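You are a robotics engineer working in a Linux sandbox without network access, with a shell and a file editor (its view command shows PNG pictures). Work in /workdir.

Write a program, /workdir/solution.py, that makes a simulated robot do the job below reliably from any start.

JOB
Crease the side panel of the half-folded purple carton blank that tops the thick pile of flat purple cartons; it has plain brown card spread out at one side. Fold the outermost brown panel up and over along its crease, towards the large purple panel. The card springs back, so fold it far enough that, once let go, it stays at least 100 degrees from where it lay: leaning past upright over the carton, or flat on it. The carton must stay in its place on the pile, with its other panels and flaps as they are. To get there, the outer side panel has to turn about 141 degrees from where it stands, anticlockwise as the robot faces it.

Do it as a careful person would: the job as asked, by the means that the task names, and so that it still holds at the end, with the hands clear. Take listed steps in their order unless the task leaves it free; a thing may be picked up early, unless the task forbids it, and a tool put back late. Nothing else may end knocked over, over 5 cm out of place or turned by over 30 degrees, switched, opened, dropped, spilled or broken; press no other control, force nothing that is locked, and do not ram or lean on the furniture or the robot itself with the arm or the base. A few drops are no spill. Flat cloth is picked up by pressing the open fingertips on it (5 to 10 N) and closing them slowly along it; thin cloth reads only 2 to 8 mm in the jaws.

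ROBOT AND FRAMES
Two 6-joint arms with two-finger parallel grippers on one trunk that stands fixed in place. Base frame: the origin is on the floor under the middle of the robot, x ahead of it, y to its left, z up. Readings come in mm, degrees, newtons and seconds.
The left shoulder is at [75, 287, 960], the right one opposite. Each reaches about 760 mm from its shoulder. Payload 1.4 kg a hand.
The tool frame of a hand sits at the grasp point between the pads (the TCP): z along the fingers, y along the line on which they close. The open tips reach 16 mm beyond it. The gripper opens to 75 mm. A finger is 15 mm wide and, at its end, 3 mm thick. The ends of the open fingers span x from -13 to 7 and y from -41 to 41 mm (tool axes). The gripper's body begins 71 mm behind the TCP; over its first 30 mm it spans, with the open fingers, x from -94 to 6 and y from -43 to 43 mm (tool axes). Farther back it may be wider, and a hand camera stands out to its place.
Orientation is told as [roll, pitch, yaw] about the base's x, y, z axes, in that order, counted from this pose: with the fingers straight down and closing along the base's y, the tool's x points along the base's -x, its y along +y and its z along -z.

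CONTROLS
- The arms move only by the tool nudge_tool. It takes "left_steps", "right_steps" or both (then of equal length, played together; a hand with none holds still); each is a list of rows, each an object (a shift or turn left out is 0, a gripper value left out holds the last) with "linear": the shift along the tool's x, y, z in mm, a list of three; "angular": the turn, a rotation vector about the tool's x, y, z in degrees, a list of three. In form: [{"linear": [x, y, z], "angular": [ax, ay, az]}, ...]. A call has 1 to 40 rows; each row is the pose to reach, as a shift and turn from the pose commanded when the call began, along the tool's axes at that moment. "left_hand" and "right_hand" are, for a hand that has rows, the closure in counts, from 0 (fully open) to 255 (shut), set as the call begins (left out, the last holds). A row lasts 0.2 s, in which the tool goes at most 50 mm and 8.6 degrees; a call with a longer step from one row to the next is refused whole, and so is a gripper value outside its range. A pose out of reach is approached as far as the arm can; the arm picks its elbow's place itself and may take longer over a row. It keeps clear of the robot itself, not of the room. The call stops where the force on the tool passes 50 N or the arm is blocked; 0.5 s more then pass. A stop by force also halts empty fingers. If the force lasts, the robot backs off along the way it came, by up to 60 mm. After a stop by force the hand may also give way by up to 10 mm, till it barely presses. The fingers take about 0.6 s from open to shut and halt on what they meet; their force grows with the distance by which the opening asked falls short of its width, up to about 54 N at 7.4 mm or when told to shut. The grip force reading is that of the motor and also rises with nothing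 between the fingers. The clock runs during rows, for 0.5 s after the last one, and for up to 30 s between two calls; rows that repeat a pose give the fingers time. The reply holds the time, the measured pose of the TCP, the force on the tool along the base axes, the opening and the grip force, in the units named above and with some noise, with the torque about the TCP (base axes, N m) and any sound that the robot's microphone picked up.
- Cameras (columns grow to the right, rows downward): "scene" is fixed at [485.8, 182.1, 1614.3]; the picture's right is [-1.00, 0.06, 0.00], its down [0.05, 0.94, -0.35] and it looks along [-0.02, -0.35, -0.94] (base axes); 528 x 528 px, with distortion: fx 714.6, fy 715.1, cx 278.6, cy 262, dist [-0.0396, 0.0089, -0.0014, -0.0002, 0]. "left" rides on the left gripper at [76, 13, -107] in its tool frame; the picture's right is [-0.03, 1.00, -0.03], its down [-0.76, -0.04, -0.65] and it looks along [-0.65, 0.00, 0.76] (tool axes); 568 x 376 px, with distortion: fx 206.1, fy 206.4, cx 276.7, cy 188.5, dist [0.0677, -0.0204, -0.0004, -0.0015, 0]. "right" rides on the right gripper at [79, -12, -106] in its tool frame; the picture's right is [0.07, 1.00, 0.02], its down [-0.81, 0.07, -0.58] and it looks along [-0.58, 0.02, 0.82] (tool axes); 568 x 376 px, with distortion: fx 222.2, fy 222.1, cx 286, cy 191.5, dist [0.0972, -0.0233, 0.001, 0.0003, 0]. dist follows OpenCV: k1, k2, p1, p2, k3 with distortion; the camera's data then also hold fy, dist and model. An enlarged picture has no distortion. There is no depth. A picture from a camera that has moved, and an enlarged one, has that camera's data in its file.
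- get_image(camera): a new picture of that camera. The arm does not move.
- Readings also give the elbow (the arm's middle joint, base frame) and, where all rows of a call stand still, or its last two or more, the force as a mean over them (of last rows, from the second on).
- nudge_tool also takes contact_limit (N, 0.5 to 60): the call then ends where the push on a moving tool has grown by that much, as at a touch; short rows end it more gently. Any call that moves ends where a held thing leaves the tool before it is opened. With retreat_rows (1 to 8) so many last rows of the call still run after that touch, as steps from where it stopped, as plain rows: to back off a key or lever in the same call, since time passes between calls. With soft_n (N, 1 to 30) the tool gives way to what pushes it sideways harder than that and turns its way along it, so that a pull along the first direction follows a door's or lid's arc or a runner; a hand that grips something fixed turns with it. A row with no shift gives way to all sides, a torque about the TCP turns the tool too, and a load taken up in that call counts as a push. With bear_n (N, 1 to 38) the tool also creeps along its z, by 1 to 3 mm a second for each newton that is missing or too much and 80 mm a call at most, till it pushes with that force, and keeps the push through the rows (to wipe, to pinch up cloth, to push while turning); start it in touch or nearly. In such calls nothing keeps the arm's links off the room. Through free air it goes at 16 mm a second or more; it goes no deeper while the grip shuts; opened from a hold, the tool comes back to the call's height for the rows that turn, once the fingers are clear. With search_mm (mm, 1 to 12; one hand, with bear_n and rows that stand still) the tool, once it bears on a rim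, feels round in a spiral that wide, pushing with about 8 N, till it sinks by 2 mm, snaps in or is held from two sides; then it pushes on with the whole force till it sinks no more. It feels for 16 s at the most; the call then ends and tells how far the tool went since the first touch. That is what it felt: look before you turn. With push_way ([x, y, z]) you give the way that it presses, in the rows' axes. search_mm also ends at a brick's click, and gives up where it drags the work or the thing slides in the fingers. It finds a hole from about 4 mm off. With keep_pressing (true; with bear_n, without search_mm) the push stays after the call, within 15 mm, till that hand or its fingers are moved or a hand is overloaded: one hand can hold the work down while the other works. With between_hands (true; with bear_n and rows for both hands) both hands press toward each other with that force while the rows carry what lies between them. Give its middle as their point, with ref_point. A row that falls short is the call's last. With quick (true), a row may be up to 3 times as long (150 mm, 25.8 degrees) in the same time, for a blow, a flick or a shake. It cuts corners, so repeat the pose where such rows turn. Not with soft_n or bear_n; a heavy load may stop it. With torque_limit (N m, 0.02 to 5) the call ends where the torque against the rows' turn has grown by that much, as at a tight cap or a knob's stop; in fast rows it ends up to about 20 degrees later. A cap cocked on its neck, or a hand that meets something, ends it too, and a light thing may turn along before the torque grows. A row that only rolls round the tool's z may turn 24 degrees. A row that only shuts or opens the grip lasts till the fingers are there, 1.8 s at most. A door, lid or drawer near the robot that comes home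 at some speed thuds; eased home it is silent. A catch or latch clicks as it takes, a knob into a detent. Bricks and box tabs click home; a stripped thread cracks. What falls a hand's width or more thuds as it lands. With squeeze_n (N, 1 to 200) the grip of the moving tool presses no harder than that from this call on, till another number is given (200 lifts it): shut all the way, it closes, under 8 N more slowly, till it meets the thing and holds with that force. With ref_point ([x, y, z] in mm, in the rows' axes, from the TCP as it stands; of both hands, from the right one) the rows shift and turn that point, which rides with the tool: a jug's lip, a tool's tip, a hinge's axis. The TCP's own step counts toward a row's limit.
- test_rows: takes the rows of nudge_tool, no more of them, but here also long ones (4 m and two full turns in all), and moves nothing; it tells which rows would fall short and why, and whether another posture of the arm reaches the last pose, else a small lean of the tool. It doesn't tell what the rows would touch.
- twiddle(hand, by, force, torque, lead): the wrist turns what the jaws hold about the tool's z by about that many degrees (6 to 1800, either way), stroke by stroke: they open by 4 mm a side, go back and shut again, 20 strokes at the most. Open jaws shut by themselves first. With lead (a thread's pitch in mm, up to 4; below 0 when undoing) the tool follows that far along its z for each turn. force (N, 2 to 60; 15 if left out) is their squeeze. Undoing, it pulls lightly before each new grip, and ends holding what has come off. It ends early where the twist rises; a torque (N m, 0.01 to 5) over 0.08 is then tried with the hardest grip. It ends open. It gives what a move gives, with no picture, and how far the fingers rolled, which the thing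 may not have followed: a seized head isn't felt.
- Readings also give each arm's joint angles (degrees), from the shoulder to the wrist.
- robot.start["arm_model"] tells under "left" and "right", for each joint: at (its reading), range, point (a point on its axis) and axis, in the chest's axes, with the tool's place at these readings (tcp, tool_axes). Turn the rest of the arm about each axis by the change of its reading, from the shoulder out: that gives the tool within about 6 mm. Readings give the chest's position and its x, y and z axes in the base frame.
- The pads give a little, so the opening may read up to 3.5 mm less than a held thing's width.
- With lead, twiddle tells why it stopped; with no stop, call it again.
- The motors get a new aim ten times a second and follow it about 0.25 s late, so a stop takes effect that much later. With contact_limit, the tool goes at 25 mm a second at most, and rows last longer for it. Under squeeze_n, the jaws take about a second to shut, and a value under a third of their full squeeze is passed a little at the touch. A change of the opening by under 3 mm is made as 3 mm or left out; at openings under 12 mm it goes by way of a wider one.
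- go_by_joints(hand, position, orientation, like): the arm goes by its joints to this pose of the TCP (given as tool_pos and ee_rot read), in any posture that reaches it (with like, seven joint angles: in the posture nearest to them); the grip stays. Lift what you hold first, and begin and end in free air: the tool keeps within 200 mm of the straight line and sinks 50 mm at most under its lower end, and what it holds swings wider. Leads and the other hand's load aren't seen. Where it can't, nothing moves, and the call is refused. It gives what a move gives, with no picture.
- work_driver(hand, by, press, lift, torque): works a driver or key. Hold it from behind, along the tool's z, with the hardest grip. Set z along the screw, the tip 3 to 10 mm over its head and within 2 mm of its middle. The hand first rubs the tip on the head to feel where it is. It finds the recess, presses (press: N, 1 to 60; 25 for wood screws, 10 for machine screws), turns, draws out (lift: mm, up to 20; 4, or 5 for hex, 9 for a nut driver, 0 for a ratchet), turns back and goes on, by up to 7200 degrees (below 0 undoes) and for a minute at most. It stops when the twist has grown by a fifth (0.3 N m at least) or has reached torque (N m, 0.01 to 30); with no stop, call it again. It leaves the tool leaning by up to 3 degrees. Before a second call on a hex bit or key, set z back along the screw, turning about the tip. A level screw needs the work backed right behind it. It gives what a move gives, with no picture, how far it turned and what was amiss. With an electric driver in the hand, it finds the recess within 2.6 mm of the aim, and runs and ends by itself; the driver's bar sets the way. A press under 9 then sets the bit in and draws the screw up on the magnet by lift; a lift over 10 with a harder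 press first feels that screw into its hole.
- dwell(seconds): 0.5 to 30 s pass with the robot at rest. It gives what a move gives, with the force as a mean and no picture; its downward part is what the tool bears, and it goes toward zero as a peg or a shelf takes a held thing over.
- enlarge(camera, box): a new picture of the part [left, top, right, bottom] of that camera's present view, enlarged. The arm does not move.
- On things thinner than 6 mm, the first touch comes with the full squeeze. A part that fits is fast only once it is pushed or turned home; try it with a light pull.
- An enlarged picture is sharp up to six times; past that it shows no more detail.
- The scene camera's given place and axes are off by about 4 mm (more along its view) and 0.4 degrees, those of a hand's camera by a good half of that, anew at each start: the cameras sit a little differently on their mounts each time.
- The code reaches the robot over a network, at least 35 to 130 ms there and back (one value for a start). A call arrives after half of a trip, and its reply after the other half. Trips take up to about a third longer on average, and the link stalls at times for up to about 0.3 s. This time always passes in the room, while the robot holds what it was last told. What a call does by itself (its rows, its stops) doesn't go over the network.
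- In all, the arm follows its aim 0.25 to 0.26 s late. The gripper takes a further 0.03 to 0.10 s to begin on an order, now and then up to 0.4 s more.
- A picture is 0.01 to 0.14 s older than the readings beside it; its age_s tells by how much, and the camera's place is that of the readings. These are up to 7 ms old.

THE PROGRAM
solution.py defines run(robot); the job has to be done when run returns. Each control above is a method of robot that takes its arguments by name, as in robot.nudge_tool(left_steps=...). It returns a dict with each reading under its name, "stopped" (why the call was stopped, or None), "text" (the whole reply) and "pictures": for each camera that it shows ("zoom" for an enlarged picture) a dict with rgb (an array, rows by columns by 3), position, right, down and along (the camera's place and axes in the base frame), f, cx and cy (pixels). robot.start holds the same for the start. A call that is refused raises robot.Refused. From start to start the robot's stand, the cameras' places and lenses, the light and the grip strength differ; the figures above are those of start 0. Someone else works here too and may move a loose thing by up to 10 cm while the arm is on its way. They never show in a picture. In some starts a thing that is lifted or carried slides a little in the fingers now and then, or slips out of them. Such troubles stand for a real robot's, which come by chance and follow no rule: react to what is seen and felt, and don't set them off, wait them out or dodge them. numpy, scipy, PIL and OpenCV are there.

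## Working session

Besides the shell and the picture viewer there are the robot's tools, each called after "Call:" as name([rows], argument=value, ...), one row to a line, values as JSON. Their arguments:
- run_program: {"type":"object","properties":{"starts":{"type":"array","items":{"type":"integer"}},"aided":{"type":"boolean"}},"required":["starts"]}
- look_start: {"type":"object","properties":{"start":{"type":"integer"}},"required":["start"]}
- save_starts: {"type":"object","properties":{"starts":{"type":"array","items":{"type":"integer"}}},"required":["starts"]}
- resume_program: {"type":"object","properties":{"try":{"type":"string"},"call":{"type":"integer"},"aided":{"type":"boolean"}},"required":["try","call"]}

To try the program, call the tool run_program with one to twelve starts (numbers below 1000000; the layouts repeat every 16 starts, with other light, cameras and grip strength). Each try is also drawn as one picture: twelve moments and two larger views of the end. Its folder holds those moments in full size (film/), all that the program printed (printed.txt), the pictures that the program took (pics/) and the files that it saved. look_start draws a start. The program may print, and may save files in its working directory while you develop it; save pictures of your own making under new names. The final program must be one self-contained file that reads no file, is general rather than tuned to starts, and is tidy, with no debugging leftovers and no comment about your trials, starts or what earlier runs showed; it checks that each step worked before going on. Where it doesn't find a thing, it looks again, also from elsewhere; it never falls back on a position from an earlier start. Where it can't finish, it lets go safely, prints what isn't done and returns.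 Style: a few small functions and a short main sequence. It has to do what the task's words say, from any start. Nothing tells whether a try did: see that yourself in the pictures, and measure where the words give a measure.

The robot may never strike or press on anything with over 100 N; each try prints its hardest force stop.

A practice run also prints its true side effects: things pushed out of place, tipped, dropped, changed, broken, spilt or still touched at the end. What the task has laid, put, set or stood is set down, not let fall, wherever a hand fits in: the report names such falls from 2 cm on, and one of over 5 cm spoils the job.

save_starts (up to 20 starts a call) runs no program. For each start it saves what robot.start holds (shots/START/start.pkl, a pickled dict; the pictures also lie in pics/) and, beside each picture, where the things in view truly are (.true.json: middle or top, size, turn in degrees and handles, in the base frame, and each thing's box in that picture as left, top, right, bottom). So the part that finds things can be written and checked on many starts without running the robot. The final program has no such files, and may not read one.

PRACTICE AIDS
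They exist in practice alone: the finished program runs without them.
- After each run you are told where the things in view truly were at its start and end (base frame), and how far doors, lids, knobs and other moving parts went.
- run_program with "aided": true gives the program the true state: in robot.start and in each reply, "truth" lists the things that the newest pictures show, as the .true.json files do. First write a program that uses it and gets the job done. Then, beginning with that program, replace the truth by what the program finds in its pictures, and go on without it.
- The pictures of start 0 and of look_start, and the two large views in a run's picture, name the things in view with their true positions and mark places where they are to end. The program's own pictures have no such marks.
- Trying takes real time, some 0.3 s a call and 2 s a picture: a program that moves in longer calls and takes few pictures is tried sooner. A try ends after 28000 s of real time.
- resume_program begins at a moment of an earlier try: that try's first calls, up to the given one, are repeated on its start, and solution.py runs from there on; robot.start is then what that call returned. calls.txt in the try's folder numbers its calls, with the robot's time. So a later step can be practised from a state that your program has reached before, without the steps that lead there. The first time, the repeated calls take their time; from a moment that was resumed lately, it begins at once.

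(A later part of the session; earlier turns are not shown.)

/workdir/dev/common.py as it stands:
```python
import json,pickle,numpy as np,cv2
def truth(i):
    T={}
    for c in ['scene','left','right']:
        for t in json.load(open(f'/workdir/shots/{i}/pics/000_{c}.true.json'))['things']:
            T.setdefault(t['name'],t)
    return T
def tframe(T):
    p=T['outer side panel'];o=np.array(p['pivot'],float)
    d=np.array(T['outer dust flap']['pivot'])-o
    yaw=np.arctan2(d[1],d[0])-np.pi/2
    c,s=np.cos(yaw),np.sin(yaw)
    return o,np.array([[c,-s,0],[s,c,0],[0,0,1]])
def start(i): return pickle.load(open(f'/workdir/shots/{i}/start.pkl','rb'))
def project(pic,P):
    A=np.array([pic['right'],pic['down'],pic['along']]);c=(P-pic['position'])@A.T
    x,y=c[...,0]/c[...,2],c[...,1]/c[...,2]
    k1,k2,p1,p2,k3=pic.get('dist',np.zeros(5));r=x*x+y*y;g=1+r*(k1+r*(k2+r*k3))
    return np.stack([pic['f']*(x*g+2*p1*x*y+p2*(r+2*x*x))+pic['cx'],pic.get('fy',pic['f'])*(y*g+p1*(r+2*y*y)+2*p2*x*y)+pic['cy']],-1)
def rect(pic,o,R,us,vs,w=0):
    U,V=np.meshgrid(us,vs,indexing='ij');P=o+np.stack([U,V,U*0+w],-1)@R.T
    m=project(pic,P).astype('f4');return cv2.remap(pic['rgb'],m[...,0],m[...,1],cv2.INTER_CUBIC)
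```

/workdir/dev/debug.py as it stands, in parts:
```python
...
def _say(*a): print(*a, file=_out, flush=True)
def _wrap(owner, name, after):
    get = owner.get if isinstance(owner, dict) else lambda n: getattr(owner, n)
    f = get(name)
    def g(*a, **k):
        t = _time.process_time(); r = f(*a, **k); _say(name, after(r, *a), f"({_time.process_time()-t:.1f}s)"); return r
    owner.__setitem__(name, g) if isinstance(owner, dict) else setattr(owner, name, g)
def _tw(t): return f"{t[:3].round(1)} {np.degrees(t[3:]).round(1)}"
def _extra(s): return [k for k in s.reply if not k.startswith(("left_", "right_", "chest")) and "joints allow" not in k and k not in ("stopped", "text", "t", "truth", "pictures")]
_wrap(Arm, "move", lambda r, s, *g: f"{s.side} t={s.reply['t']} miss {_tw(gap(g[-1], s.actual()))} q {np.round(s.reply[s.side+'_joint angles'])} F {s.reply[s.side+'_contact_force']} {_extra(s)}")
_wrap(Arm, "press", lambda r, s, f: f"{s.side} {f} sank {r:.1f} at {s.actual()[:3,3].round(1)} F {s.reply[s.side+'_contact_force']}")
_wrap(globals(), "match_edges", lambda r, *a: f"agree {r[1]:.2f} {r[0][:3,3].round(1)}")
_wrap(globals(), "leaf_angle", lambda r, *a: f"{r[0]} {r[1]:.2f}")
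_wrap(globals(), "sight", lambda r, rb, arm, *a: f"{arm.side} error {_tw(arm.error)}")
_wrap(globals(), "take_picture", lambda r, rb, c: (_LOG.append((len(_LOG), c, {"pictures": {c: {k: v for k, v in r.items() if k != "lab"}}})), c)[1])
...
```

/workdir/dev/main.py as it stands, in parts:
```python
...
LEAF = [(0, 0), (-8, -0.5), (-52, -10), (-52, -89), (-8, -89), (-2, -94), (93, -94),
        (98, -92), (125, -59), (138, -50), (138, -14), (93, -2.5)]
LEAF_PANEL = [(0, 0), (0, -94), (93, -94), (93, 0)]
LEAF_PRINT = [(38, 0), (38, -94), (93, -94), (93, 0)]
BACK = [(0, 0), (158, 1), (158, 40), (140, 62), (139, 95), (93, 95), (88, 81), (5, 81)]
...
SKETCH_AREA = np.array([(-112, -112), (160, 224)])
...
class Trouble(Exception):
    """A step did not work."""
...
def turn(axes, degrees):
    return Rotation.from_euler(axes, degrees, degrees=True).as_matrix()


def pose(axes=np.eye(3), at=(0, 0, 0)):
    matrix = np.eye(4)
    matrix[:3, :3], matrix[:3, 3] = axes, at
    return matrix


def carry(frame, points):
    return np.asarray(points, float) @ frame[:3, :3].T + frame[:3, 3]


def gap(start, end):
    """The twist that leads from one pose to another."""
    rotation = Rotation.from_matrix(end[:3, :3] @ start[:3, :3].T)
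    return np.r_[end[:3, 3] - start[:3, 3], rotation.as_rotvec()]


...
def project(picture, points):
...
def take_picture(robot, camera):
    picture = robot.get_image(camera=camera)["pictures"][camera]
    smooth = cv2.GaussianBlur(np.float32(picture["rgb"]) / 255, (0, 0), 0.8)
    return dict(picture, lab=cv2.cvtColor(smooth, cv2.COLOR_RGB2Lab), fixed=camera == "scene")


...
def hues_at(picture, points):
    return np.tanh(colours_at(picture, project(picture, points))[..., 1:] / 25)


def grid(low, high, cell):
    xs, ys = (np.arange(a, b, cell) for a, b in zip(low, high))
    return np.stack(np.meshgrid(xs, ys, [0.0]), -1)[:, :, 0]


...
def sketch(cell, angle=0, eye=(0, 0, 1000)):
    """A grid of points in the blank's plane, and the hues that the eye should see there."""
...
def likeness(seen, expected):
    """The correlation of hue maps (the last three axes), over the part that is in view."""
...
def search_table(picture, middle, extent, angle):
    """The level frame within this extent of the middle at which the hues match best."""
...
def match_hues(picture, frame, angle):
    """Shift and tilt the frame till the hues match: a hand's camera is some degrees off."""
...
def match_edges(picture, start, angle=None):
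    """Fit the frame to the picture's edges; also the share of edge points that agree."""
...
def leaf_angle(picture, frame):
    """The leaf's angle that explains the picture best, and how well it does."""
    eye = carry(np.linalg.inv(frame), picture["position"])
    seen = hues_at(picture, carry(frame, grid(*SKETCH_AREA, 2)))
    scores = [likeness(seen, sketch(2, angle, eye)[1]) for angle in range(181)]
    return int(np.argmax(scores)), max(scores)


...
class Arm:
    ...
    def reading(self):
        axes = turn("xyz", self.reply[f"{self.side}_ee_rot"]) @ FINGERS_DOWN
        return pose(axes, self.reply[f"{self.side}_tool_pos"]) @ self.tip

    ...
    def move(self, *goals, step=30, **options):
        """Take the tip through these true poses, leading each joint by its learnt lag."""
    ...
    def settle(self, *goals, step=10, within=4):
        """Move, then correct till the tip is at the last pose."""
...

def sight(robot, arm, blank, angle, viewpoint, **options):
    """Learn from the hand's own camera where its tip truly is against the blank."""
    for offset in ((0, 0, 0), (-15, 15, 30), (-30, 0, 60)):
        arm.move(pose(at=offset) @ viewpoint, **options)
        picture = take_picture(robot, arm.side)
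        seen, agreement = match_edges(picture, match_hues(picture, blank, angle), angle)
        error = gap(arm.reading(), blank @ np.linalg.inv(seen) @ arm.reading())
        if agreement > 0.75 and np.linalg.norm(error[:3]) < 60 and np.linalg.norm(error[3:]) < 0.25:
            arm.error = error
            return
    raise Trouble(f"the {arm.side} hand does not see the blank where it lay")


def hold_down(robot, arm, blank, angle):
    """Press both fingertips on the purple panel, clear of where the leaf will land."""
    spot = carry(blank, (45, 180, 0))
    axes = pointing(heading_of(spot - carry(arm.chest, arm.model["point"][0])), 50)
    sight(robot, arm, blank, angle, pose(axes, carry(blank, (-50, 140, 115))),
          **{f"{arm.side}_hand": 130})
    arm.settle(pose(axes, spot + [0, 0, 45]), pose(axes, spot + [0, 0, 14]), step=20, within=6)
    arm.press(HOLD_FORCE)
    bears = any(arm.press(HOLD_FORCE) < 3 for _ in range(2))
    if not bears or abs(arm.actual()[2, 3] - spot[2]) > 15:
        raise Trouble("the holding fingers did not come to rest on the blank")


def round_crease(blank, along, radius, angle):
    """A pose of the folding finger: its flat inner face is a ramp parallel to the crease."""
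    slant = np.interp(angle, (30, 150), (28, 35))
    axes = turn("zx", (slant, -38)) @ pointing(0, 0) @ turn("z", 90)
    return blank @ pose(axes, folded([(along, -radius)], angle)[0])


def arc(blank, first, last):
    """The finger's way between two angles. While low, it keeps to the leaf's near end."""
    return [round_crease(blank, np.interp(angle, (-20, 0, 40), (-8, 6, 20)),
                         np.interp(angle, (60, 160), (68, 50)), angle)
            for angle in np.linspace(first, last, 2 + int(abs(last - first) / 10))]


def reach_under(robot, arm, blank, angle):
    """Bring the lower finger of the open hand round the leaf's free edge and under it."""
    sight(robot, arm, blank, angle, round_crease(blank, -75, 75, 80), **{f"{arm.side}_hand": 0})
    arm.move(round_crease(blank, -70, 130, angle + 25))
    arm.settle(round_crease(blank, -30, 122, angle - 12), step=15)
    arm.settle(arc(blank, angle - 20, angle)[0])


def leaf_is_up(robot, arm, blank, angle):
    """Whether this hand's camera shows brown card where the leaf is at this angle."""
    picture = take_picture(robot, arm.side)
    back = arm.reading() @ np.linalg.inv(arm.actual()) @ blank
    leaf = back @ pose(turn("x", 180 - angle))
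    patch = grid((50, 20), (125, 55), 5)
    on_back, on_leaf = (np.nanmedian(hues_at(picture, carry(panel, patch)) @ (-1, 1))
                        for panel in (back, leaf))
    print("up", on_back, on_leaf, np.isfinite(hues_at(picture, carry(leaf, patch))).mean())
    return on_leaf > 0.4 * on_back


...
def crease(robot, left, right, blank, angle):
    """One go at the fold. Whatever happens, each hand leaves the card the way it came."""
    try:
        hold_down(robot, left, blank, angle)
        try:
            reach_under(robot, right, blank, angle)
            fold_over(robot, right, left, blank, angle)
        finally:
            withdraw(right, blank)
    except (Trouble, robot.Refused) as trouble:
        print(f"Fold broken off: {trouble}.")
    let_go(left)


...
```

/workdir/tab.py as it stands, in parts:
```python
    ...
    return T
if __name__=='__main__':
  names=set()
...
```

```bash
cd /workdir && for s in 2 8; do echo == $s; grep -v take_pic runs/009_start$s/out.txt | sed -E 's/ q \[[^]]*\]//; s/\[\] //' | cut -c1-120; done; python3 - <<'E'
import pickle,cv2,numpy as np
from PIL import Image
T=[]
for s in (2,6,8,15):
    L=pickle.load(open(f'/workdir/runs/009_start{s}/log.pkl','rb'))
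    row=[]
    for i in (3,4):
        _,c,r=L[i];a=r['pictures'][c]['rgb']
        if a.shape[0]==528:a=cv2.resize(a,(376,376))
        row.append(a)
    T.append(np.hstack(row))
Image.fromarray(np.vstack([np.hstack(T[:2]),np.hstack(T[2:])])).save('/workdir/pics/a.png')
E
```

```text
== 2
move left t=2.6 miss [ 0.  -0.3 -0.3] [0.2 0.3 0.3] F [0.1, -0.6, -0.8] (0.0s)
move right t=5.7 miss [0.2 0.6 1.2] [-0.1  0.1 -0.1] F [0.0, 1.3, 1.8] (0.0s)
match_edges agree 1.00 [643.2  98.9 793.1] (0.0s)
leaf_angle 0 0.93 (0.4s)
move left t=10.6 miss [-1.6  2.4  3.5] [-0.3 -0.1 -0. ] F [-7.6, 1.7, -1.7] (0.1s)
match_edges agree 0.97 [647.9  95.1 807.3] (0.0s)
sight left error [ 0.2  2.6 -9.9] [ 0.7  2.5 -0.1] (0.9s)
move left t=14.4 miss [ 0.9 -2.1  3.7] [ 0.1 -0.1 -0.2] F [0.7, 0.4, 2.1] (0.1s)
press left 6 sank 16.3 at [671.5 278.4 794.5] F [7.4, -0.1, 2.7] (0.0s)
press left 6 sank 1.3 at [671.  279.4 793.2] F [3.4, -0.3, 5.8] (0.0s)
move right t=23.6 miss [ 0.3 -3.   5.4] [ 0.1 -0.3  0.3] F [-3.4, -3.4, 1.1] (0.1s)
match_edges agree 0.91 [643.9 100.  795.9] (0.0s)
sight right error [-0.5 -2.8 -2.9] [1.2 0.2 0.1] (1.0s)
move right t=26.5 miss [-1.8 -1.2 -9.1] [-0.6  1.1  0.1] F [4.0, 2.9, -2.2] (0.0s)
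move right t=29.1 miss [0.8 1.8 3.8] [ 0.1  0.1 -0.4] F [-3.3, -1.4, 3.3] (0.0s)
move right t=30.7 miss [ 1.  -0.1 -1. ] [ 0.2 -0.7  0.2] F [-0.4, 0.7, 2.6] (0.0s)
move right t=33.1 miss [0.2 0.  1.1] [ 0.1 -0.6 -0.2] F [-4.2, -3.7, 2.2] (0.0s)
move right t=38.5 miss [-1.8  0.4  1. ] [-0.2  0.3 -0.2] F [-3.4, -2.8, 0.9] (0.1s)
move right t=42.5 miss [ 3.5 -0.6  4.2] [ 0.3 -0.6 -0. ] F [4.3, 2.3, -1.0] (0.1s)
move right t=45.1 miss [-1.8  0.  -1.1] [-0.2  0.8 -0.1] F [-3.2, -3.7, 0.5] (0.0s)
press right 2.5 sank 2.2 at [659.3 146.5 798.5] F [5.0, 3.4, 1.5] (0.0s)
press right 2.5 sank 1.2 at [659.6 147.  797.3] F [-4.2, -2.5, 3.6] (0.0s)
press right 0 sank -2.3 at [661.3 148.7 799.5] F [-5.5, -3.9, 1.2] (0.0s)
move right t=56.8 miss [-1.8 -0.8 -7.8] [-0.4  0.9  0.2] F [6.7, 4.6, -2.9] (0.1s)
move right t=60.0 miss [0.5 2.1 5.6] [ 0.3 -0.7  0.6] F [0.1, -0.1, -2.5] (0.0s)
press left 0 sank -3.1 at [672.2 278.6 796.3] F [-5.9, 0.9, -0.9] (0.0s)
move left t=65.9 miss [-1.5  0.1 -9.2] [-0.1  0.9 -0.1] F [3.7, 0.3, -1.1] (0.1s)
move left t=68.9 miss [-0.  -0.5  3.2] [ 0.4 -0.5  0. ] F [4.1, 0.2, 2.1] (0.1s)
move right t=73.8 miss [-1.1  0.1  4. ] [-0.2 -0.5  0. ] F [-2.7, 0.6, -3.0] (0.1s)
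match_edges agree 1.00 [643.3  99.5 792.5] (0.0s)
leaf_angle 121 0.88 (0.3s)
== 8
move left t=2.8 miss [ 0.2 -1.  -0.1] [0.1 0.3 0.4] F [3.3, 0.0, 2.3] (0.0s)
move right t=5.9 miss [-0.4  0.1 -0.6] [-0.   0.2  0.1] F [2.5, 0.8, 1.4] (0.0s)
match_edges agree 1.00 [561.4  49.2 791.7] (0.0s)
leaf_angle 1 0.81 (0.3s)
move left t=10.6 miss [-1.8  1.8  1. ] [ 0.1  0.2 -0.2] F [0.8, -0.6, 0.3] (0.0s)
match_edges agree 0.97 [575.3  37.7 813.2] (0.0s)
sight left error [ -3.9   9.3 -12.5] [ 2.3  2.9 -1.8] (1.0s)
move left t=14.3 miss [2.  1.5 4.3] [ 0.  -1.   0.2] F [0.9, 1.1, 2.1] (0.0s)
press left 6 sank 15.8 at [601.1 230.4 794.2] F [0.6, -0.2, 4.2] (0.0s)
press left 6 sank 0.8 at [600.3 230.6 793.3] F [-0.9, 0.7, 4.7] (0.0s)
move right t=23.1 miss [-1.6 -2.4  1.5] [-0.2  0.1  0.1] F [-2.4, -1.8, 3.2] (0.1s)
match_edges agree 0.92 [560.7  62.  815.8] (0.0s)
sight right error [  1.1  -7.1 -20.9] [-4.6  1.  -1.1] (1.0s)
move right t=25.8 miss [-0.5  0.7 -4.7] [-0.3  0.6 -0.1] F [3.3, 3.5, -2.2] (0.0s)
move right t=28.2 miss [1.  0.6 2.6] [ 0.3  0.  -0.4] F [-2.8, -1.2, 2.9] (0.0s)
move right t=30.4 miss [-0.1 -2.3 -2.2] [-0.2  0.2 -0.3] F [-3.1, -2.1, 2.1] (0.0s)
move right t=35.5 miss [ 0.4 -0.  -0.4] [ 0.1 -0.4  0.2] F [-4.6, -4.1, 1.1] (0.1s)
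move right t=39.7 miss [3.  2.8 9.4] [ 0.7 -1.2 -0. ] F [-7.2, -6.8, 3.6] (0.1s)
move right t=42.0 miss [-0.4 -0.9 -2.7] [ 0.3  0.7 -0.1] F [0.8, 0.1, 1.3] (0.0s)
press right 2.5 sank 4.3 at [580.5  96.3 793.4] F [0.3, -0.3, 1.1] (0.0s)
press right 2.5 sank 0.3 at [580.2  96.4 793.1] F [-1.3, -0.4, 2.0] (0.0s)
press right 0 sank -2.1 at [580.8  96.9 795.2] F [-1.5, -1.4, 0.4] (0.0s)
move right t=53.3 miss [-0.4  0.6 -2.1] [-0.3 -0.1  0.3] F [6.8, 3.9, -4.1] (0.0s)
move right t=56.2 miss [-0.4 -0.   0.2] [-0.4 -0.2  0.6] F [1.7, 0.2, -5.1] (0.1s)
press left 0 sank -2.5 at [601.7 230.4 795.9] F [-1.8, -0.6, -0.4] (0.0s)
move left t=62.1 miss [ 3.9 -1.7  0.4] [-0.1 -0.4 -0.4] F [8.2, -0.7, 1.2] (0.1s)
move left t=65.0 miss [ 0.3 -0.6  2.1] [-0.2 -0.5 -0.1] F [2.3, -0.5, 0.6] (0.0s)
move right t=69.1 miss [-0.9 -0.  -2.9] [ 0.2  0.6 -0. ] F [-3.6, 1.2, -2.9] (0.1s)
match_edges agree 1.00 [561.3  49.1 791.1] (0.0s)
leaf_angle 121 0.77 (0.3s)
```

View /workdir/pics/a.png

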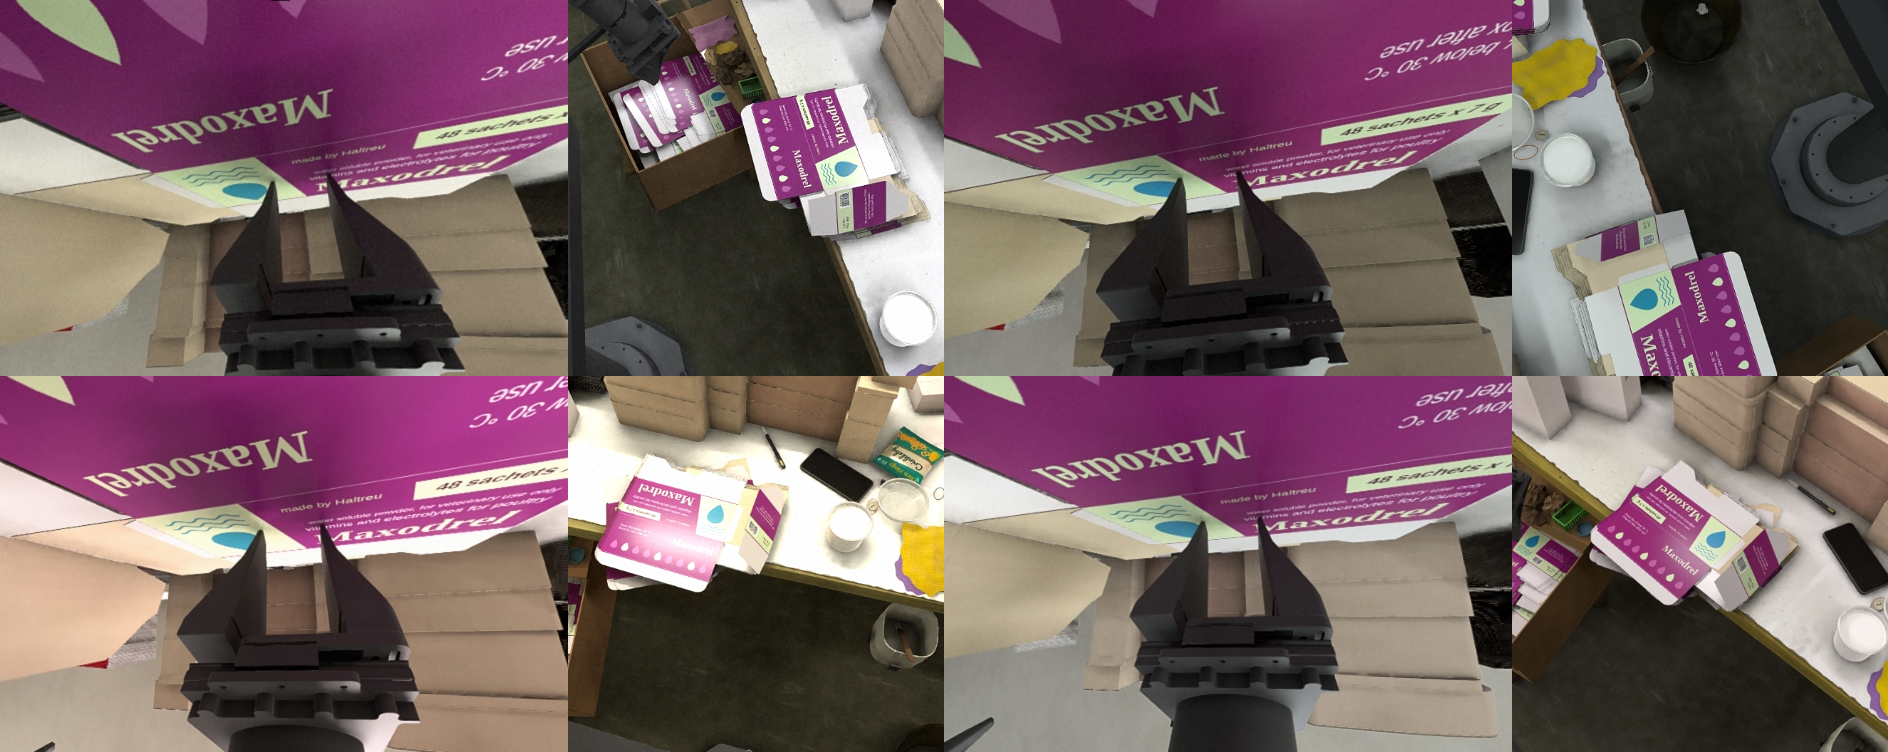

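```bash
cd /workdir/dev && cat > t1.py <<'E'
import pickle,types
from main import *
from PIL import Image
def pic(p,cam):
    rb=types.SimpleNamespace(get_image=lambda camera:{'pictures':{camera:p}})
    return take_picture(rb,cam)
if __name__=="__main__":
  T=[]
  for s in (2,6):
    L=pickle.load(open(f'/workdir/runs/009_start{s}/log.pkl','rb'))
    p=pic(L[4][2]['pictures']['scene'],'scene')
    f=search_table(p,np.array([600,0,800]),np.array([280,400,80]),120);f,ag=match_edges(p,f)
    g=grid((-70,-110),(160,10),0.25)
    m=project(p,carry(f@pose(turn('x',-121.6)),g)).astype('f4')
    a=cv2.remap(p['rgb'],m,None,cv2.INTER_CUBIC)
    for x in range(-60,160,20): cv2.line(a,((x+70)*4,0),((x+70)*4,8),(255,255,0));cv2.putText(a,str(x),((x+70)*4,20),0,0.4,(255,255,0))
    for y in range(-100,10,20): cv2.line(a,(0,(y+110)*4),(8,(y+110)*4),(255,255,0));cv2.putText(a,str(y),(10,(y+110)*4),0,0.4,(255,255,0))
    for sh in (LEAF,LEAF_PANEL,LEAF_PRINT): cv2.polylines(a,[np.int32((np.array(sh)+[70,110])*4)],True,(255,0,0))
    T.append(a)
  Image.fromarray(np.vstack(T)).save('/workdir/pics/a.png')
E
python3 t1.py
```

```text
(no output)
```

View /workdir/pics/a.png

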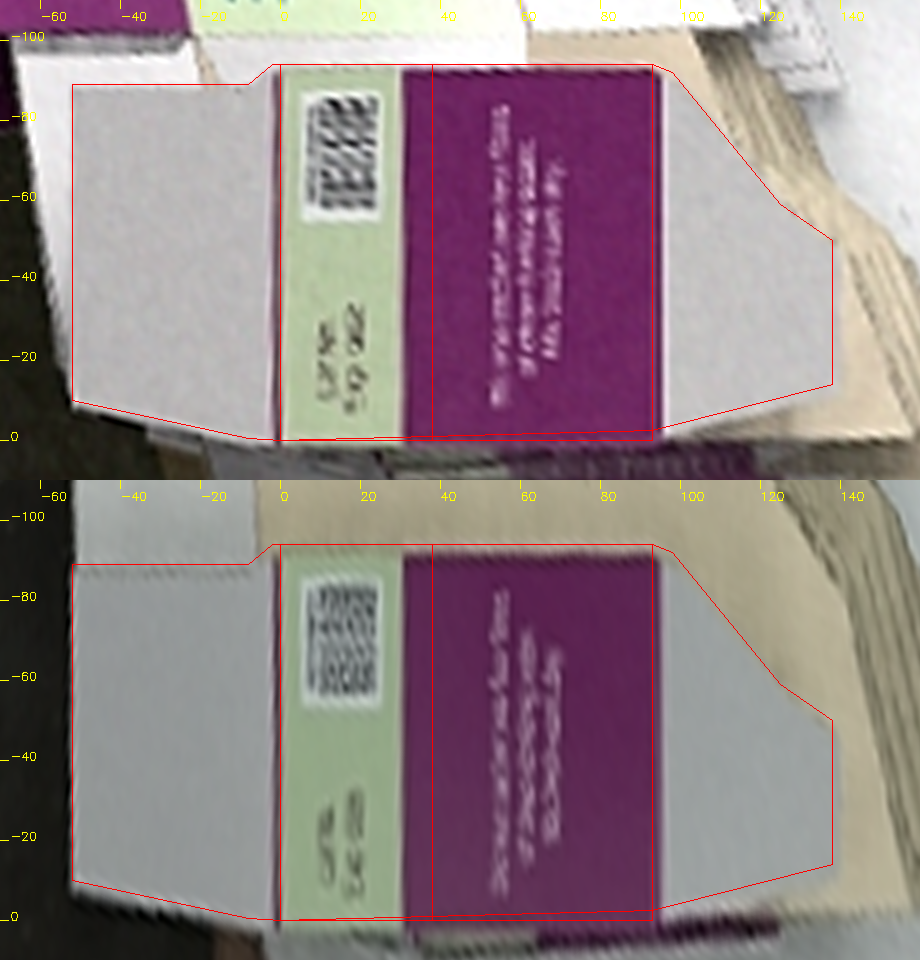

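Call:
save_starts(starts=[20,21,22,23,24,25,26,27,28,29,30,31,32,33,34,35,36,37,38,39])

```text
shots/20: start.pkl, pics/000_scene.true.json, pics/000_right.true.json, pics/000_left.true.json
shots/21: start.pkl, pics/000_scene.true.json, pics/000_right.true.json, pics/000_left.true.json
shots/22: start.pkl, pics/000_scene.true.json, pics/000_right.true.json, pics/000_left.true.json
shots/23: start.pkl, pics/000_scene.true.json, pics/000_right.true.json, pics/000_left.true.json
shots/24: start.pkl, pics/000_scene.true.json, pics/000_right.true.json, pics/000_left.true.json
shots/25: start.pkl, pics/000_scene.true.json, pics/000_right.true.json, pics/000_left.true.json
shots/26: start.pkl, pics/000_scene.true.json, pics/000_right.true.json, pics/000_left.true.json
shots/27: start.pkl, pics/000_scene.true.json, pics/000_right.true.json, pics/000_left.true.json
shots/28: start.pkl, pics/000_scene.true.json, pics/000_right.true.json, pics/000_left.true.json
shots/29: start.pkl, pics/000_scene.true.json, pics/000_right.true.json, pics/000_left.true.json
shots/30: start.pkl, pics/000_scene.true.json, pics/000_right.true.json, pics/000_left.true.json
shots/31: start.pkl, pics/000_scene.true.json, pics/000_right.true.json, pics/000_left.true.json
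shots/32: start.pkl, pics/000_scene.true.json, pics/000_right.true.json, pics/000_left.true.json
shots/33: start.pkl, pics/000_scene.true.json, pics/000_right.true.json, pics/000_left.true.json
shots/34: start.pkl, pics/000_scene.true.json, pics/000_right.true.json, pics/000_left.true.json
shots/35: start.pkl, pics/000_scene.true.json, pics/000_right.true.json, pics/000_left.true.json
shots/36: start.pkl, pics/000_scene.true.json, pics/000_right.true.json, pics/000_left.true.json
shots/37: start.pkl, pics/000_scene.true.json, pics/000_right.true.json, pics/000_left.true.json
shots/38: start.pkl, pics/000_scene.true.json, pics/000_right.true.json, pics/000_left.true.json
shots/39: start.pkl, pics/000_scene.true.json, pics/000_right.true.json, pics/000_left.true.json
```

Call:
save_starts(starts=[40,41,42,43,44,45,46,47,48,49,50,51,52,53,54,55,56,57,58,59])

```text
shots/40: start.pkl, pics/000_scene.true.json, pics/000_right.true.json, pics/000_left.true.json
shots/41: start.pkl, pics/000_scene.true.json, pics/000_right.true.json, pics/000_left.true.json
shots/42: start.pkl, pics/000_scene.true.json, pics/000_right.true.json, pics/000_left.true.json
shots/43: start.pkl, pics/000_scene.true.json, pics/000_right.true.json, pics/000_left.true.json
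shots/44: start.pkl, pics/000_scene.true.json, pics/000_right.true.json, pics/000_left.true.json
shots/45: start.pkl, pics/000_scene.true.json, pics/000_right.true.json, pics/000_left.true.json
shots/46: start.pkl, pics/000_scene.true.json, pics/000_right.true.json, pics/000_left.true.json
shots/47: start.pkl, pics/000_scene.true.json, pics/000_right.true.json, pics/000_left.true.json
shots/48: start.pkl, pics/000_scene.true.json, pics/000_right.true.json, pics/000_left.true.json
shots/49: start.pkl, pics/000_scene.true.json, pics/000_right.true.json, pics/000_left.true.json
shots/50: start.pkl, pics/000_scene.true.json, pics/000_right.true.json, pics/000_left.true.json
shots/51: start.pkl, pics/000_scene.true.json, pics/000_right.true.json, pics/000_left.true.json
shots/52: start.pkl, pics/000_scene.true.json, pics/000_right.true.json, pics/000_left.true.json
shots/53: start.pkl, pics/000_scene.true.json, pics/000_right.true.json, pics/000_left.true.json
shots/54: start.pkl, pics/000_scene.true.json, pics/000_right.true.json, pics/000_left.true.json
shots/55: start.pkl, pics/000_scene.true.json, pics/000_right.true.json, pics/000_left.true.json
shots/56: start.pkl, pics/000_scene.true.json, pics/000_right.true.json, pics/000_left.true.json
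shots/57: start.pkl, pics/000_scene.true.json, pics/000_right.true.json, pics/000_left.true.json
shots/58: start.pkl, pics/000_scene.true.json, pics/000_right.true.json, pics/000_left.true.json
shots/59: start.pkl, pics/000_scene.true.json, pics/000_right.true.json, pics/000_left.true.json
```

```bash
cd /workdir/dev && python3 - <<'E'
s=open('main.py').read()
s=s.replace("LEAF_PANEL = [(0, 0), (0, -94), (93, -94), (93, 0)]","LEAF_STRIP = [(0, 0), (0, -93), (30, -93), (30, 0)]")
s=s.replace("LEAF_PRINT = [(38, 0), (38, -94), (93, -94), (93, 0)]","LEAF_PRINT = [(31, 0), (31, -93), (95, -93), (95, 0)]")
s=s.replace("LEAF_PANEL","LEAF_STRIP")
open('main.py','w').write(s)
E
cat > t2.py <<'E'
import sys
from t1 import *
from common import truth,tframe,start
np.set_printoptions(suppress=True,precision=0)
for i in range(int(sys.argv[1]),int(sys.argv[2])):
    T=truth(i)
    p=pic(start(i)['pictures']['scene'],'scene')
    f=search_table(p,np.array([600,0,800]),np.array([280,400,80]),0);f,ag=match_edges(p,f)
    a,sc=leaf_angle(p,f)
    try:
        o,R=tframe(T);e=gap(pose(R,o),f);P=T['outer side panel']
        print(i,f'ag {ag:.2f} ang {a} sc {sc:.2f}',e[:3],f'{np.degrees(e[5]):.1f}',P.get('size'),o, (R.T@(np.array(T['glue tub']['middle'])-o))[:2] if 'glue tub' in T else '')
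    except KeyError as k: print(i,f'ag {ag:.2f} ang {a} sc {sc:.2f}','missing',k)
E
python3 t2.py 20 60
```

```text
20 ag 0.96 ang 0 sc 0.93 [3. 8. 1.] 0.3 None [614.  20. 792.] 
21 ag 1.00 ang 0 sc 0.94 [-2.  4. -3.] -0.2 None [578.  76. 805.] 
22 ag 1.00 ang 2 sc 0.94 [ 3. -8.  0.] 0.3 None [597. -44. 799.] 
23 ag 1.00 ang 0 sc 0.91 missing 'middle'
24 ag 0.92 ang 0 sc 0.92 [-2.  1. -2.] -0.0 None [562.  49. 800.] 
25 ag 1.00 ang 48 sc 0.89 [ 3.  3. -5.] -0.5 None [567.   8. 805.] 
26 ag 1.00 ang 3 sc 0.94 [-3. 10. -5.] 0.1 None [605.  37. 806.] 
27 ag 1.00 ang 3 sc 0.93 [-4.  4. -4.] 0.3 None [638. -35. 799.] 
28 ag 0.90 ang 0 sc 0.86 [  8.  11. -14.] -0.2 None [607.   6. 798.] 
29 ag 1.00 ang 1 sc 0.88 [4. 5. 5.] -0.0 None [644.  17. 798.] 
30 ag 1.00 ang 0 sc 0.95 missing 'middle'
31 ag 1.00 ang 1 sc 0.93 [-6.  3.  1.] 0.3 None [628.  77. 799.] 
32 ag 0.31 ang 1 sc 0.57 [ 2. -1. -0.] 0.2 None [552. -43. 796.] 
33 ag 1.00 ang 0 sc 0.91 [ 5. -4.  2.] 0.1 None [652.  92. 809.] 
34 ag 1.00 ang 0 sc 0.94 [ 3.  4. -0.] 0.3 None [638.  98. 799.] 
35 ag 1.00 ang 0 sc 0.94 missing 'middle'
36 ag 1.00 ang 0 sc 0.94 missing 'middle'
37 ag 1.00 ang 0 sc 0.93 [-3.  5.  7.] -0.2 None [578.  76. 805.] 
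38 ag 1.00 ang 0 sc 0.92 missing 'middle'
39 ag 1.00 ang 0 sc 0.91 [-1.  5.  4.] 150.8 None [603.  30. 790.] 
40 ag 0.88 ang 2 sc 0.83 [ -2.  11. -14.] 0.1 None [562.  49. 800.] 
41 ag 1.00 ang 1 sc 0.93 missing 'middle'
42 ag 1.00 ang 0 sc 0.92 missing 'middle'
43 ag 1.00 ang 1 sc 0.94 [8. 1. 3.] 0.1 None [638. -35. 799.] 
44 ag 0.94 ang 1 sc 0.85 missing 'middle'
45 ag 0.93 ang 0 sc 0.90 [ 3. -3. -2.] 0.1 None [644.  17. 798.] 
46 ag 1.00 ang 1 sc 0.93 [-10.   6.  -0.] 0.2 None [605.  82. 801.] 
47 ag 1.00 ang 1 sc 0.90 [ 4.  5. -1.] 0.2 None [628.  77. 799.] 
48 ag 1.00 ang 0 sc 0.92 missing 'middle'
49 ag 1.00 ang 0 sc 0.91 [-0.  9.  1.] 0.1 None [652.  91. 809.] 
50 ag 1.00 ang 0 sc 0.93 missing 'middle'
51 ag 0.27 ang 7 sc 0.59 missing 'middle'
52 ag 1.00 ang 0 sc 0.94 missing 'middle'
53 ag 1.00 ang 0 sc 0.94 [ 3. -1. -6.] -0.0 None [578.  76. 805.] 
54 ag 1.00 ang 1 sc 0.92 [1. 1. 1.] 0.1 None [597. -44. 799.] 
55 ag 0.91 ang 1 sc 0.86 [ 4.  4. -5.] -0.0 None [603.  30. 790.] 
56 ag 0.70 ang 0 sc 0.77 missing 'middle'
57 ag 0.43 ang 1 sc 0.65 [ 53.  14. -70.] 0.9 None [567.   8. 805.] 
58 ag 0.92 ang 9 sc 0.93 missing 'middle'
59 ag 1.00 ang 0 sc 0.91 [6. 3. 2.] -0.0 None [638. -35. 799.] 
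```

```bash
cd /workdir/dev && python3 - <<'E'
from common import *
from PIL import Image
T=[]
for i in (25,58,32,51,57,56):
    p=start(i)['pictures']['scene'];a=p['rgb'].copy();cv2.putText(a,str(i),(5,20),0,0.7,(255,255,0),2);T.append(a)
    print(i,np.round(p['position']),truth(i)['outer side panel'],truth(i).get('glue tub'))
Image.fromarray(np.vstack([np.hstack(T[:3]),np.hstack(T[3:])])).save('/workdir/pics/a.png')
E
```

```text
25 [ 288.  233. 1596.] {'name': 'outer side panel', 'centre': [613.0, -40.0, 804.0], 'handles': [[613.0, -81.0, 804.0]], 'moves': 'turns', 'axis': [-1.0, 0.01, 0.0], 'pivot': [567.0, 8.0, 805.0], 'now': -0.5, 'shut_open': [0.0, 180.0], 'box': [130, 270, 233, 359]} None
58 [ 241. -126. 1610.] {'name': 'outer side panel', 'centre': [650.0, -12.0, 805.0], 'handles': [[649.0, -53.0, 805.0]], 'moves': 'turns', 'axis': [-1.0, 0.03, 0.0], 'pivot': [605.0, 36.0, 806.0], 'now': -0.5, 'shut_open': [0.0, 180.0], 'box': [319, 202, 402, 272]} {'name': 'glue tub', 'centre': [685.0, -146.0, 803.0], 'size': [88.0, 86.0, 70.0], 'yaw': -50.0, 'tilt': 0, 'foot_top_z': [767.0, 838.0], 'box': [416, 236, 484, 303]}
32 [ 176.   19. 1586.] {'name': 'outer side panel', 'centre': [595.0, -93.0, 794.0], 'handles': [[592.0, -134.0, 794.0]], 'moves': 'turns', 'axis': [-1.0, 0.08, 0.0], 'pivot': [552.0, -43.0, 796.0], 'now': -0.5, 'shut_open': [0.0, 180.0], 'box': [200, 191, 285, 266]} None
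51 [ 243.  107. 1580.] {'name': 'outer side panel', 'centre': [603.0, -71.0, 789.0], 'handles': [[598.0, -111.0, 789.0]], 'moves': 'turns', 'axis': [-0.99, 0.14, 0.0], 'pivot': [564.0, -18.0, 790.0], 'now': -0.5, 'shut_open': [0.0, 180.0], 'box': [157, 264, 257, 351]} {'name': 'glue tub', 'centre': [596.0, -219.0, 786.0], 'size': [88.0, 86.0, 70.0], 'yaw': -58.0, 'tilt': 0, 'foot_top_z': [751.0, 822.0], 'box': [270, 209, 331, 291]}
57 [ 221.  -30. 1613.] {'name': 'outer side panel', 'centre': [613.0, -40.0, 804.0], 'handles': [[613.0, -81.0, 804.0]], 'moves': 'turns', 'axis': [-1.0, 0.01, 0.0], 'pivot': [567.0, 8.0, 805.0], 'now': -0.5, 'shut_open': [0.0, 180.0], 'box': [288, 226, 375, 306]} None
56 [ 196.   25. 1620.] {'name': 'outer side panel', 'centre': [607.0, 1.0, 799.0], 'handles': [[605.0, -40.0, 799.0]], 'moves': 'turns', 'axis': [-1.0, 0.03, 0.0], 'pivot': [562.0, 49.0, 800.0], 'now': -0.5, 'shut_open': [0.0, 180.0], 'box': [236, 196, 303, 255]} {'name': 'glue tub', 'centre': [663.0, -94.0, 797.0], 'size': [88.0, 86.0, 70.0], 'yaw': -125.0, 'tilt': 0, 'foot_top_z': [761.0, 832.0], 'box': [300, 148, 365, 221]}
```

View /workdir/pics/a.png

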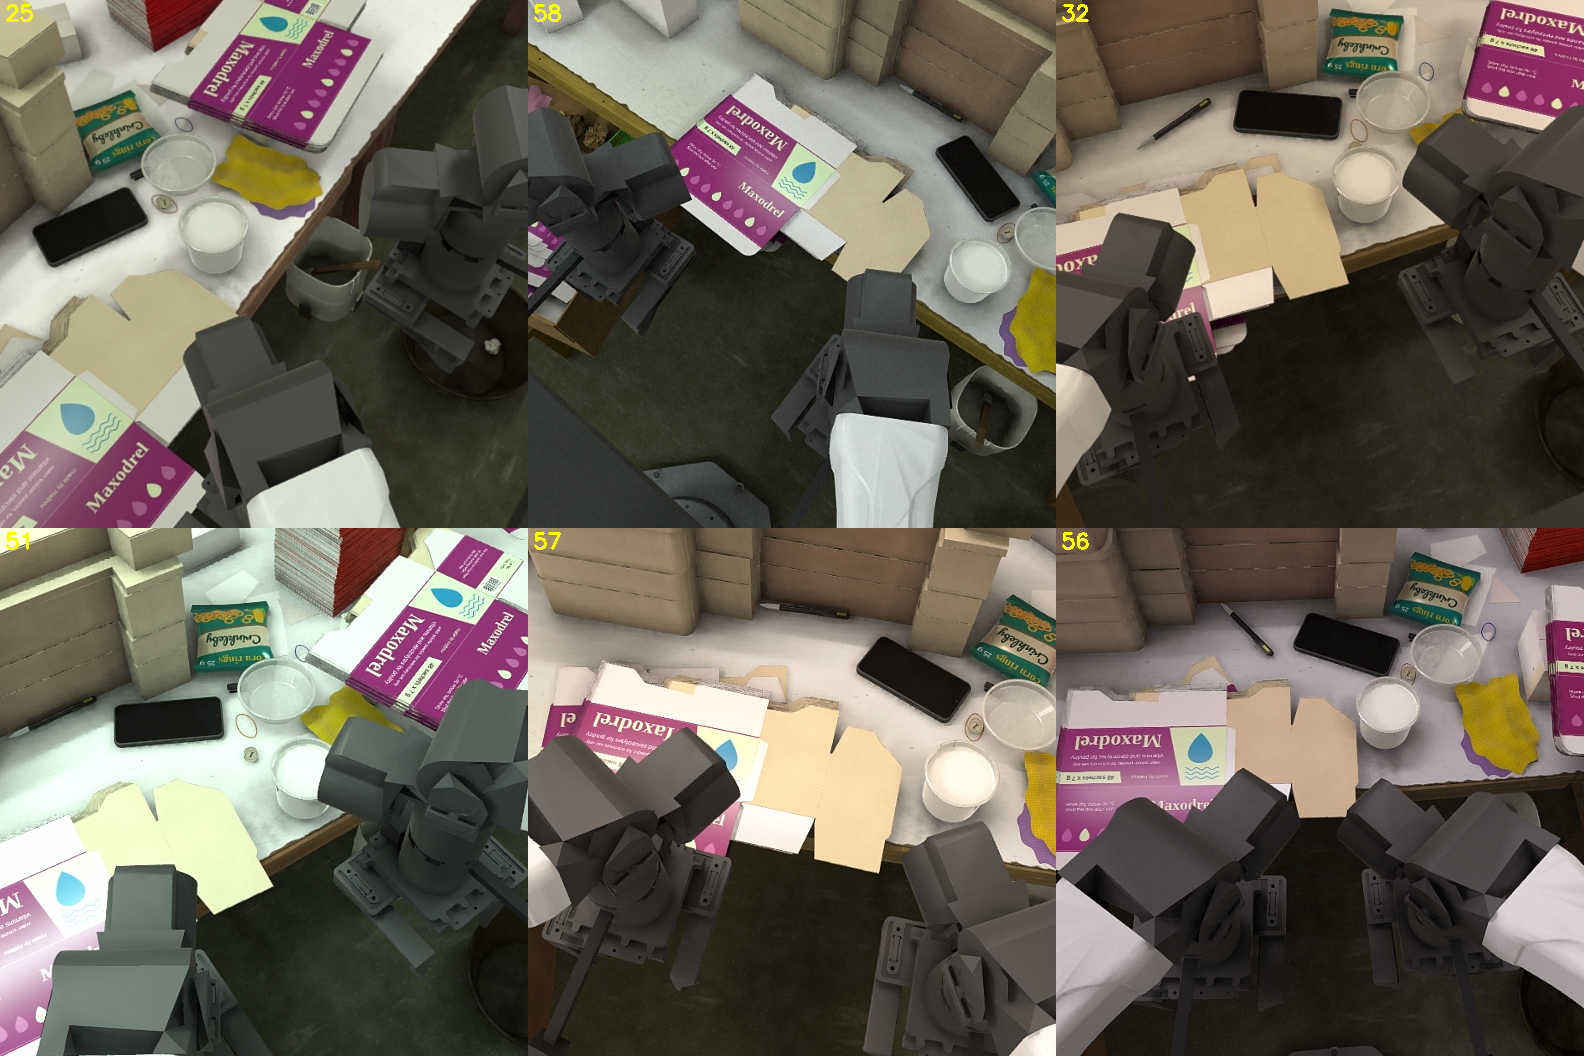

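```bash
cd /workdir/dev && cat > t3.py <<'E'
from t1 import *
from common import truth,tframe,start
import glob
np.set_printoptions(suppress=True,precision=2,linewidth=220)
print({truth(i)['outer side panel']['now'] for i in range(60)})
def curve(picture,frame,angles):
    eye = carry(np.linalg.inv(frame), picture["position"])
    seen = hues_at(picture, carry(frame, grid(*SKETCH_AREA, 2)))
    return np.array([likeness(seen, sketch(2, angle, eye)[1]) for angle in angles])
A=[0,5,10,20,30,40,50,60,80]
for i in (25,58,26,27,10,0):
    p=pic(start(i)['pictures']['scene'],'scene')
    f=search_table(p,np.array([600,0,800]),np.array([280,400,80]),0);f,ag=match_edges(p,f)
    print(i,curve(p,f,A))
for d in sorted(glob.glob('/workdir/runs/009_*')):
    s=int(d.split('start')[1]);L=pickle.load(open(d+'/log.pkl','rb'));o,R=tframe(truth(s));B=pose(R,o)
    p=pic(L[-1][2]['pictures']['scene'],'scene');f,_=match_edges(p,search_table(p,o,np.array([140,140,0]),120))
    print(s,'end',curve(p,f,[90,100,110,115,118,121,124,127,135]))
    for k,c in((1,'left'),(2,'right')):
        p=pic(L[k][2]['pictures'][c],c);h=match_hues(p,B,0);f,ag=match_edges(p,h);f2,ag2=match_edges(p,h,0)
        print('  ',c,f'{ag:.2f} {ag2:.2f}',carry(f,(0,-68,0))-carry(f2,(0,-68,0)),leaf_angle(p,f)[0],curve(p,f,A))
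E
python3 t3.py
```

```text
{-0.5}
25 [0.89 0.89 0.89 0.89 0.89 0.89 0.89 0.89 0.88]
58 [0.93 0.93 0.93 0.93 0.93 0.92 0.91 0.9  0.87]
26 [0.94 0.94 0.93 0.93 0.92 0.91 0.9  0.9  0.86]
27 [0.93 0.93 0.93 0.93 0.92 0.91 0.9  0.89 0.87]
10 [0.92 0.92 0.92 0.91 0.92 0.92 0.92 0.91 0.89]
0 [0.91 0.91 0.9  0.9  0.9  0.9  0.9  0.9  0.88]
15 end [0.75 0.8  0.86 0.88 0.9  0.9  0.89 0.87 0.84]
   left 1.00 1.00 [ 1.59 -0.   -0.23] 0 [0.9  0.89 0.88 0.87 0.87 0.87 0.87 0.87 0.87]
   right 0.20 0.99 [ 3.2   1.18 -0.92] 0 [0.85 0.8  0.72 0.69 0.66 0.66 0.65 0.64 0.61]
2 end [0.76 0.81 0.86 0.89 0.9  0.91 0.9  0.9  0.87]
   left 1.00 0.97 [ 0.52 -0.05 -0.07] 0 [0.93 0.92 0.91 0.91 0.9  0.9  0.9  0.9  0.9 ]
   right 0.79 0.91 [-15.7  -11.21  27.37] 49 [0.64 0.62 0.62 0.64 0.65 0.66 0.67 0.66 0.64]
6 end [0.81 0.84 0.88 0.91 0.92 0.93 0.92 0.9  0.88]
   left 1.00 0.97 [ 1.38 -0.35 -0.33] 0 [0.94 0.92 0.91 0.9  0.9  0.9  0.9  0.9  0.9 ]
   right 0.81 0.91 [-11.49  -6.81  16.61] 0 [0.8  0.77 0.76 0.76 0.76 0.76 0.77 0.77 0.76]
8 end [0.62 0.66 0.72 0.77 0.79 0.79 0.77 0.75 0.69]
   left 1.00 0.97 [ 1.39 -0.1   0.01] 1 [0.9  0.9  0.89 0.88 0.88 0.88 0.88 0.88 0.88]
   right 0.83 0.92 [-4.26 -0.61  2.91] 0 [0.78 0.75 0.73 0.71 0.7  0.69 0.68 0.67 0.64]
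```

```bash
cd /workdir/dev && python3 - <<'E'
s=open('main.py').read()
def rep(a,b):
    global s
    assert s.count(a)==1,(s.count(a),a)
    s=s.replace(a,b)
rep('''    """The leaf's angle that explains the picture best, and how well it does."""
''','''    """The leaf's angle that explains the picture best, and how well it does.

    Seen from above, small angles look alike; of those, the flattest is taken.
    """
''')
rep("return int(np.argmax(scores)), max(scores)","return int(np.argmax(scores - 0.0004 * np.arange(181))), max(scores)")
i=s.index("def sight(");j=s.index("def hold_down(")
s=s[:i]+'''def sight(robot, arm, blank, angle, viewpoint, **options):
    """Learn from the hand's camera where its tip truly is; the leaf's angle seen from there."""
    for offset in ((0, 0, 0), (-15, 15, 30), (-30, 0, 60)):
        arm.move(pose(at=offset) @ viewpoint, **options)
        picture = take_picture(robot, arm.side)
        rough = match_hues(picture, blank, angle)
        fits = [(*match_edges(picture, rough, guess), guess) for guess in range(0, 135, 3)]
        seen, agreement, seen_angle = max(fits, key=lambda fit: fit[1])
        error = gap(arm.reading(), blank @ np.linalg.inv(seen) @ arm.reading())
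        if agreement > 0.75 and np.linalg.norm(error[:3]) < 60 and np.linalg.norm(error[3:]) < 0.25:
            arm.error = error
            return seen_angle
    raise Trouble(f"the {arm.side} hand does not see the blank where it lay")


'''+s[j:]
rep('''    sight(robot, arm, blank, angle, round_crease(blank, -75, 75, 80), **{f"{arm.side}_hand": 0})
''','''    angle = sight(robot, arm, blank, angle, round_crease(blank, -75, 75, 80),
                  **{f"{arm.side}_hand": 0})
''')
rep('''    arm.settle(arc(blank, angle - 20, angle)[0])
''','''    arm.settle(arc(blank, angle - 20, angle)[0])
    return angle
''')
rep("            reach_under(robot, right, blank, angle)","            angle = reach_under(robot, right, blank, angle)")
rep('''    on_back, on_leaf = (np.nanmedian(hues_at(picture, carry(panel, patch)) @ (-1, 1))
                        for panel in (back, leaf))
    print("up", on_back, on_leaf, np.isfinite(hues_at(picture, carry(leaf, patch))).mean())
    return on_leaf > 0.4 * on_back
''','''    contrast = hues_at(picture, carry(leaf, patch)) - hues_at(picture, carry(back, patch))
    print("up", np.nanmedian(np.linalg.norm(contrast, axis=-1)).round(2))
    return np.nanmedian(np.linalg.norm(contrast, axis=-1)) < 0.4
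''')
open('main.py','w').write(s)
d=open('debug.py').read()
d=d.replace('''_wrap(globals(), "match_edges", lambda r, *a: f"agree {r[1]:.2f} {r[0][:3,3].round(1)}")
''','''_me = match_edges; _FITS = []
def match_edges(p, f, a=None):
    r = _me(p, f, a)
    if a is None: _say(f"survey agree {r[1]:.2f} {r[0][:3,3].round(1)}")
    else: _FITS.append((round(float(r[1]), 2), a))
    if a == 132: _say("fits", sorted(_FITS)[::-1][:4]); _FITS.clear()
    return r
''').replace('''f"{arm.side} error {_tw(arm.error)}"''','''f"{arm.side} angle {r} error {_tw(arm.error)}"''').replace(''' q {np.round(s.reply[s.side+'_joint angles'])}''','')
open('debug.py','w').write(d)
E
cat > t4.py <<'E'
from t1 import *
from common import truth,tframe,start
import glob,time
np.set_printoptions(suppress=True,precision=1,linewidth=220)
for d in sorted(glob.glob('/workdir/runs/00[789]_*')):
    s=int(d.split('start')[1]);L=pickle.load(open(d+'/log.pkl','rb'));o,R=tframe(truth(s));B=pose(R,o)
    for k,c in((1,'left'),(2,'right')):
        p=pic(L[k][2]['pictures'][c],c);h=match_hues(p,B,0);t=time.time()
        F=[(*match_edges(p,h,a),a) for a in range(0,135,3)];f0=F[0][0]
        F.sort(key=lambda f:-f[1])
        print(s,c,[(round(float(f[1]),2),f[2]) for f in F[:5]],carry(F[0][0],(0,-68,0))-carry(f0,(0,-68,0)),f'{time.time()-t:.1f}s')
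E
python3 t4.py
```

```text
0 left [(0.97, 0), (0.86, 3), (0.78, 6), (0.78, 48), (0.76, 9)] [0. 0. 0.] 1.7s
0 right [(0.92, 0), (0.84, 3), (0.73, 6), (0.62, 36), (0.61, 33)] [0. 0. 0.] 2.0s
1 left [(1.0, 0), (0.92, 3), (0.83, 6), (0.78, 36), (0.77, 42)] [0. 0. 0.] 1.8s
1 right [(0.93, 0), (0.85, 3), (0.74, 6), (0.64, 9), (0.6, 18)] [0. 0. 0.] 2.0s
14 left [(0.97, 0), (0.88, 3), (0.8, 9), (0.8, 6), (0.78, 45)] [0. 0. 0.] 1.6s
14 right [(1.0, 0), (0.95, 3), (0.84, 6), (0.76, 9), (0.66, 12)] [0. 0. 0.] 1.9s
3 left [(1.0, 0), (0.92, 3), (0.81, 9), (0.8, 6), (0.78, 36)] [0. 0. 0.] 1.8s
3 right [(0.9, 0), (0.84, 3), (0.77, 6), (0.67, 18), (0.67, 21)] [0. 0. 0.] 1.9s
15 left [(1.0, 0), (0.91, 3), (0.84, 6), (0.8, 9), (0.78, 30)] [0. 0. 0.] 1.8s
15 right [(0.99, 0), (0.9, 3), (0.8, 6), (0.71, 9), (0.61, 15)] [0. 0. 0.] 2.1s
2 left [(0.97, 0), (0.89, 3), (0.8, 9), (0.8, 6), (0.79, 42)] [0. 0. 0.] 1.9s
2 right [(0.91, 0), (0.87, 3), (0.71, 6), (0.68, 9), (0.61, 24)] [0. 0. 0.] 1.9s
6 left [(0.97, 0), (0.87, 3), (0.82, 45), (0.81, 48), (0.8, 6)] [0. 0. 0.] 1.6s
6 right [(0.91, 0), (0.85, 3), (0.73, 6), (0.65, 9), (0.64, 21)] [0. 0. 0.] 1.7s
8 left [(0.97, 0), (0.9, 3), (0.81, 6), (0.8, 36), (0.79, 33)] [0. 0. 0.] 1.8s
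8 right [(0.92, 0), (0.8, 3), (0.72, 6), (0.61, 24), (0.61, 9)] [0. 0. 0.] 2.0s
```

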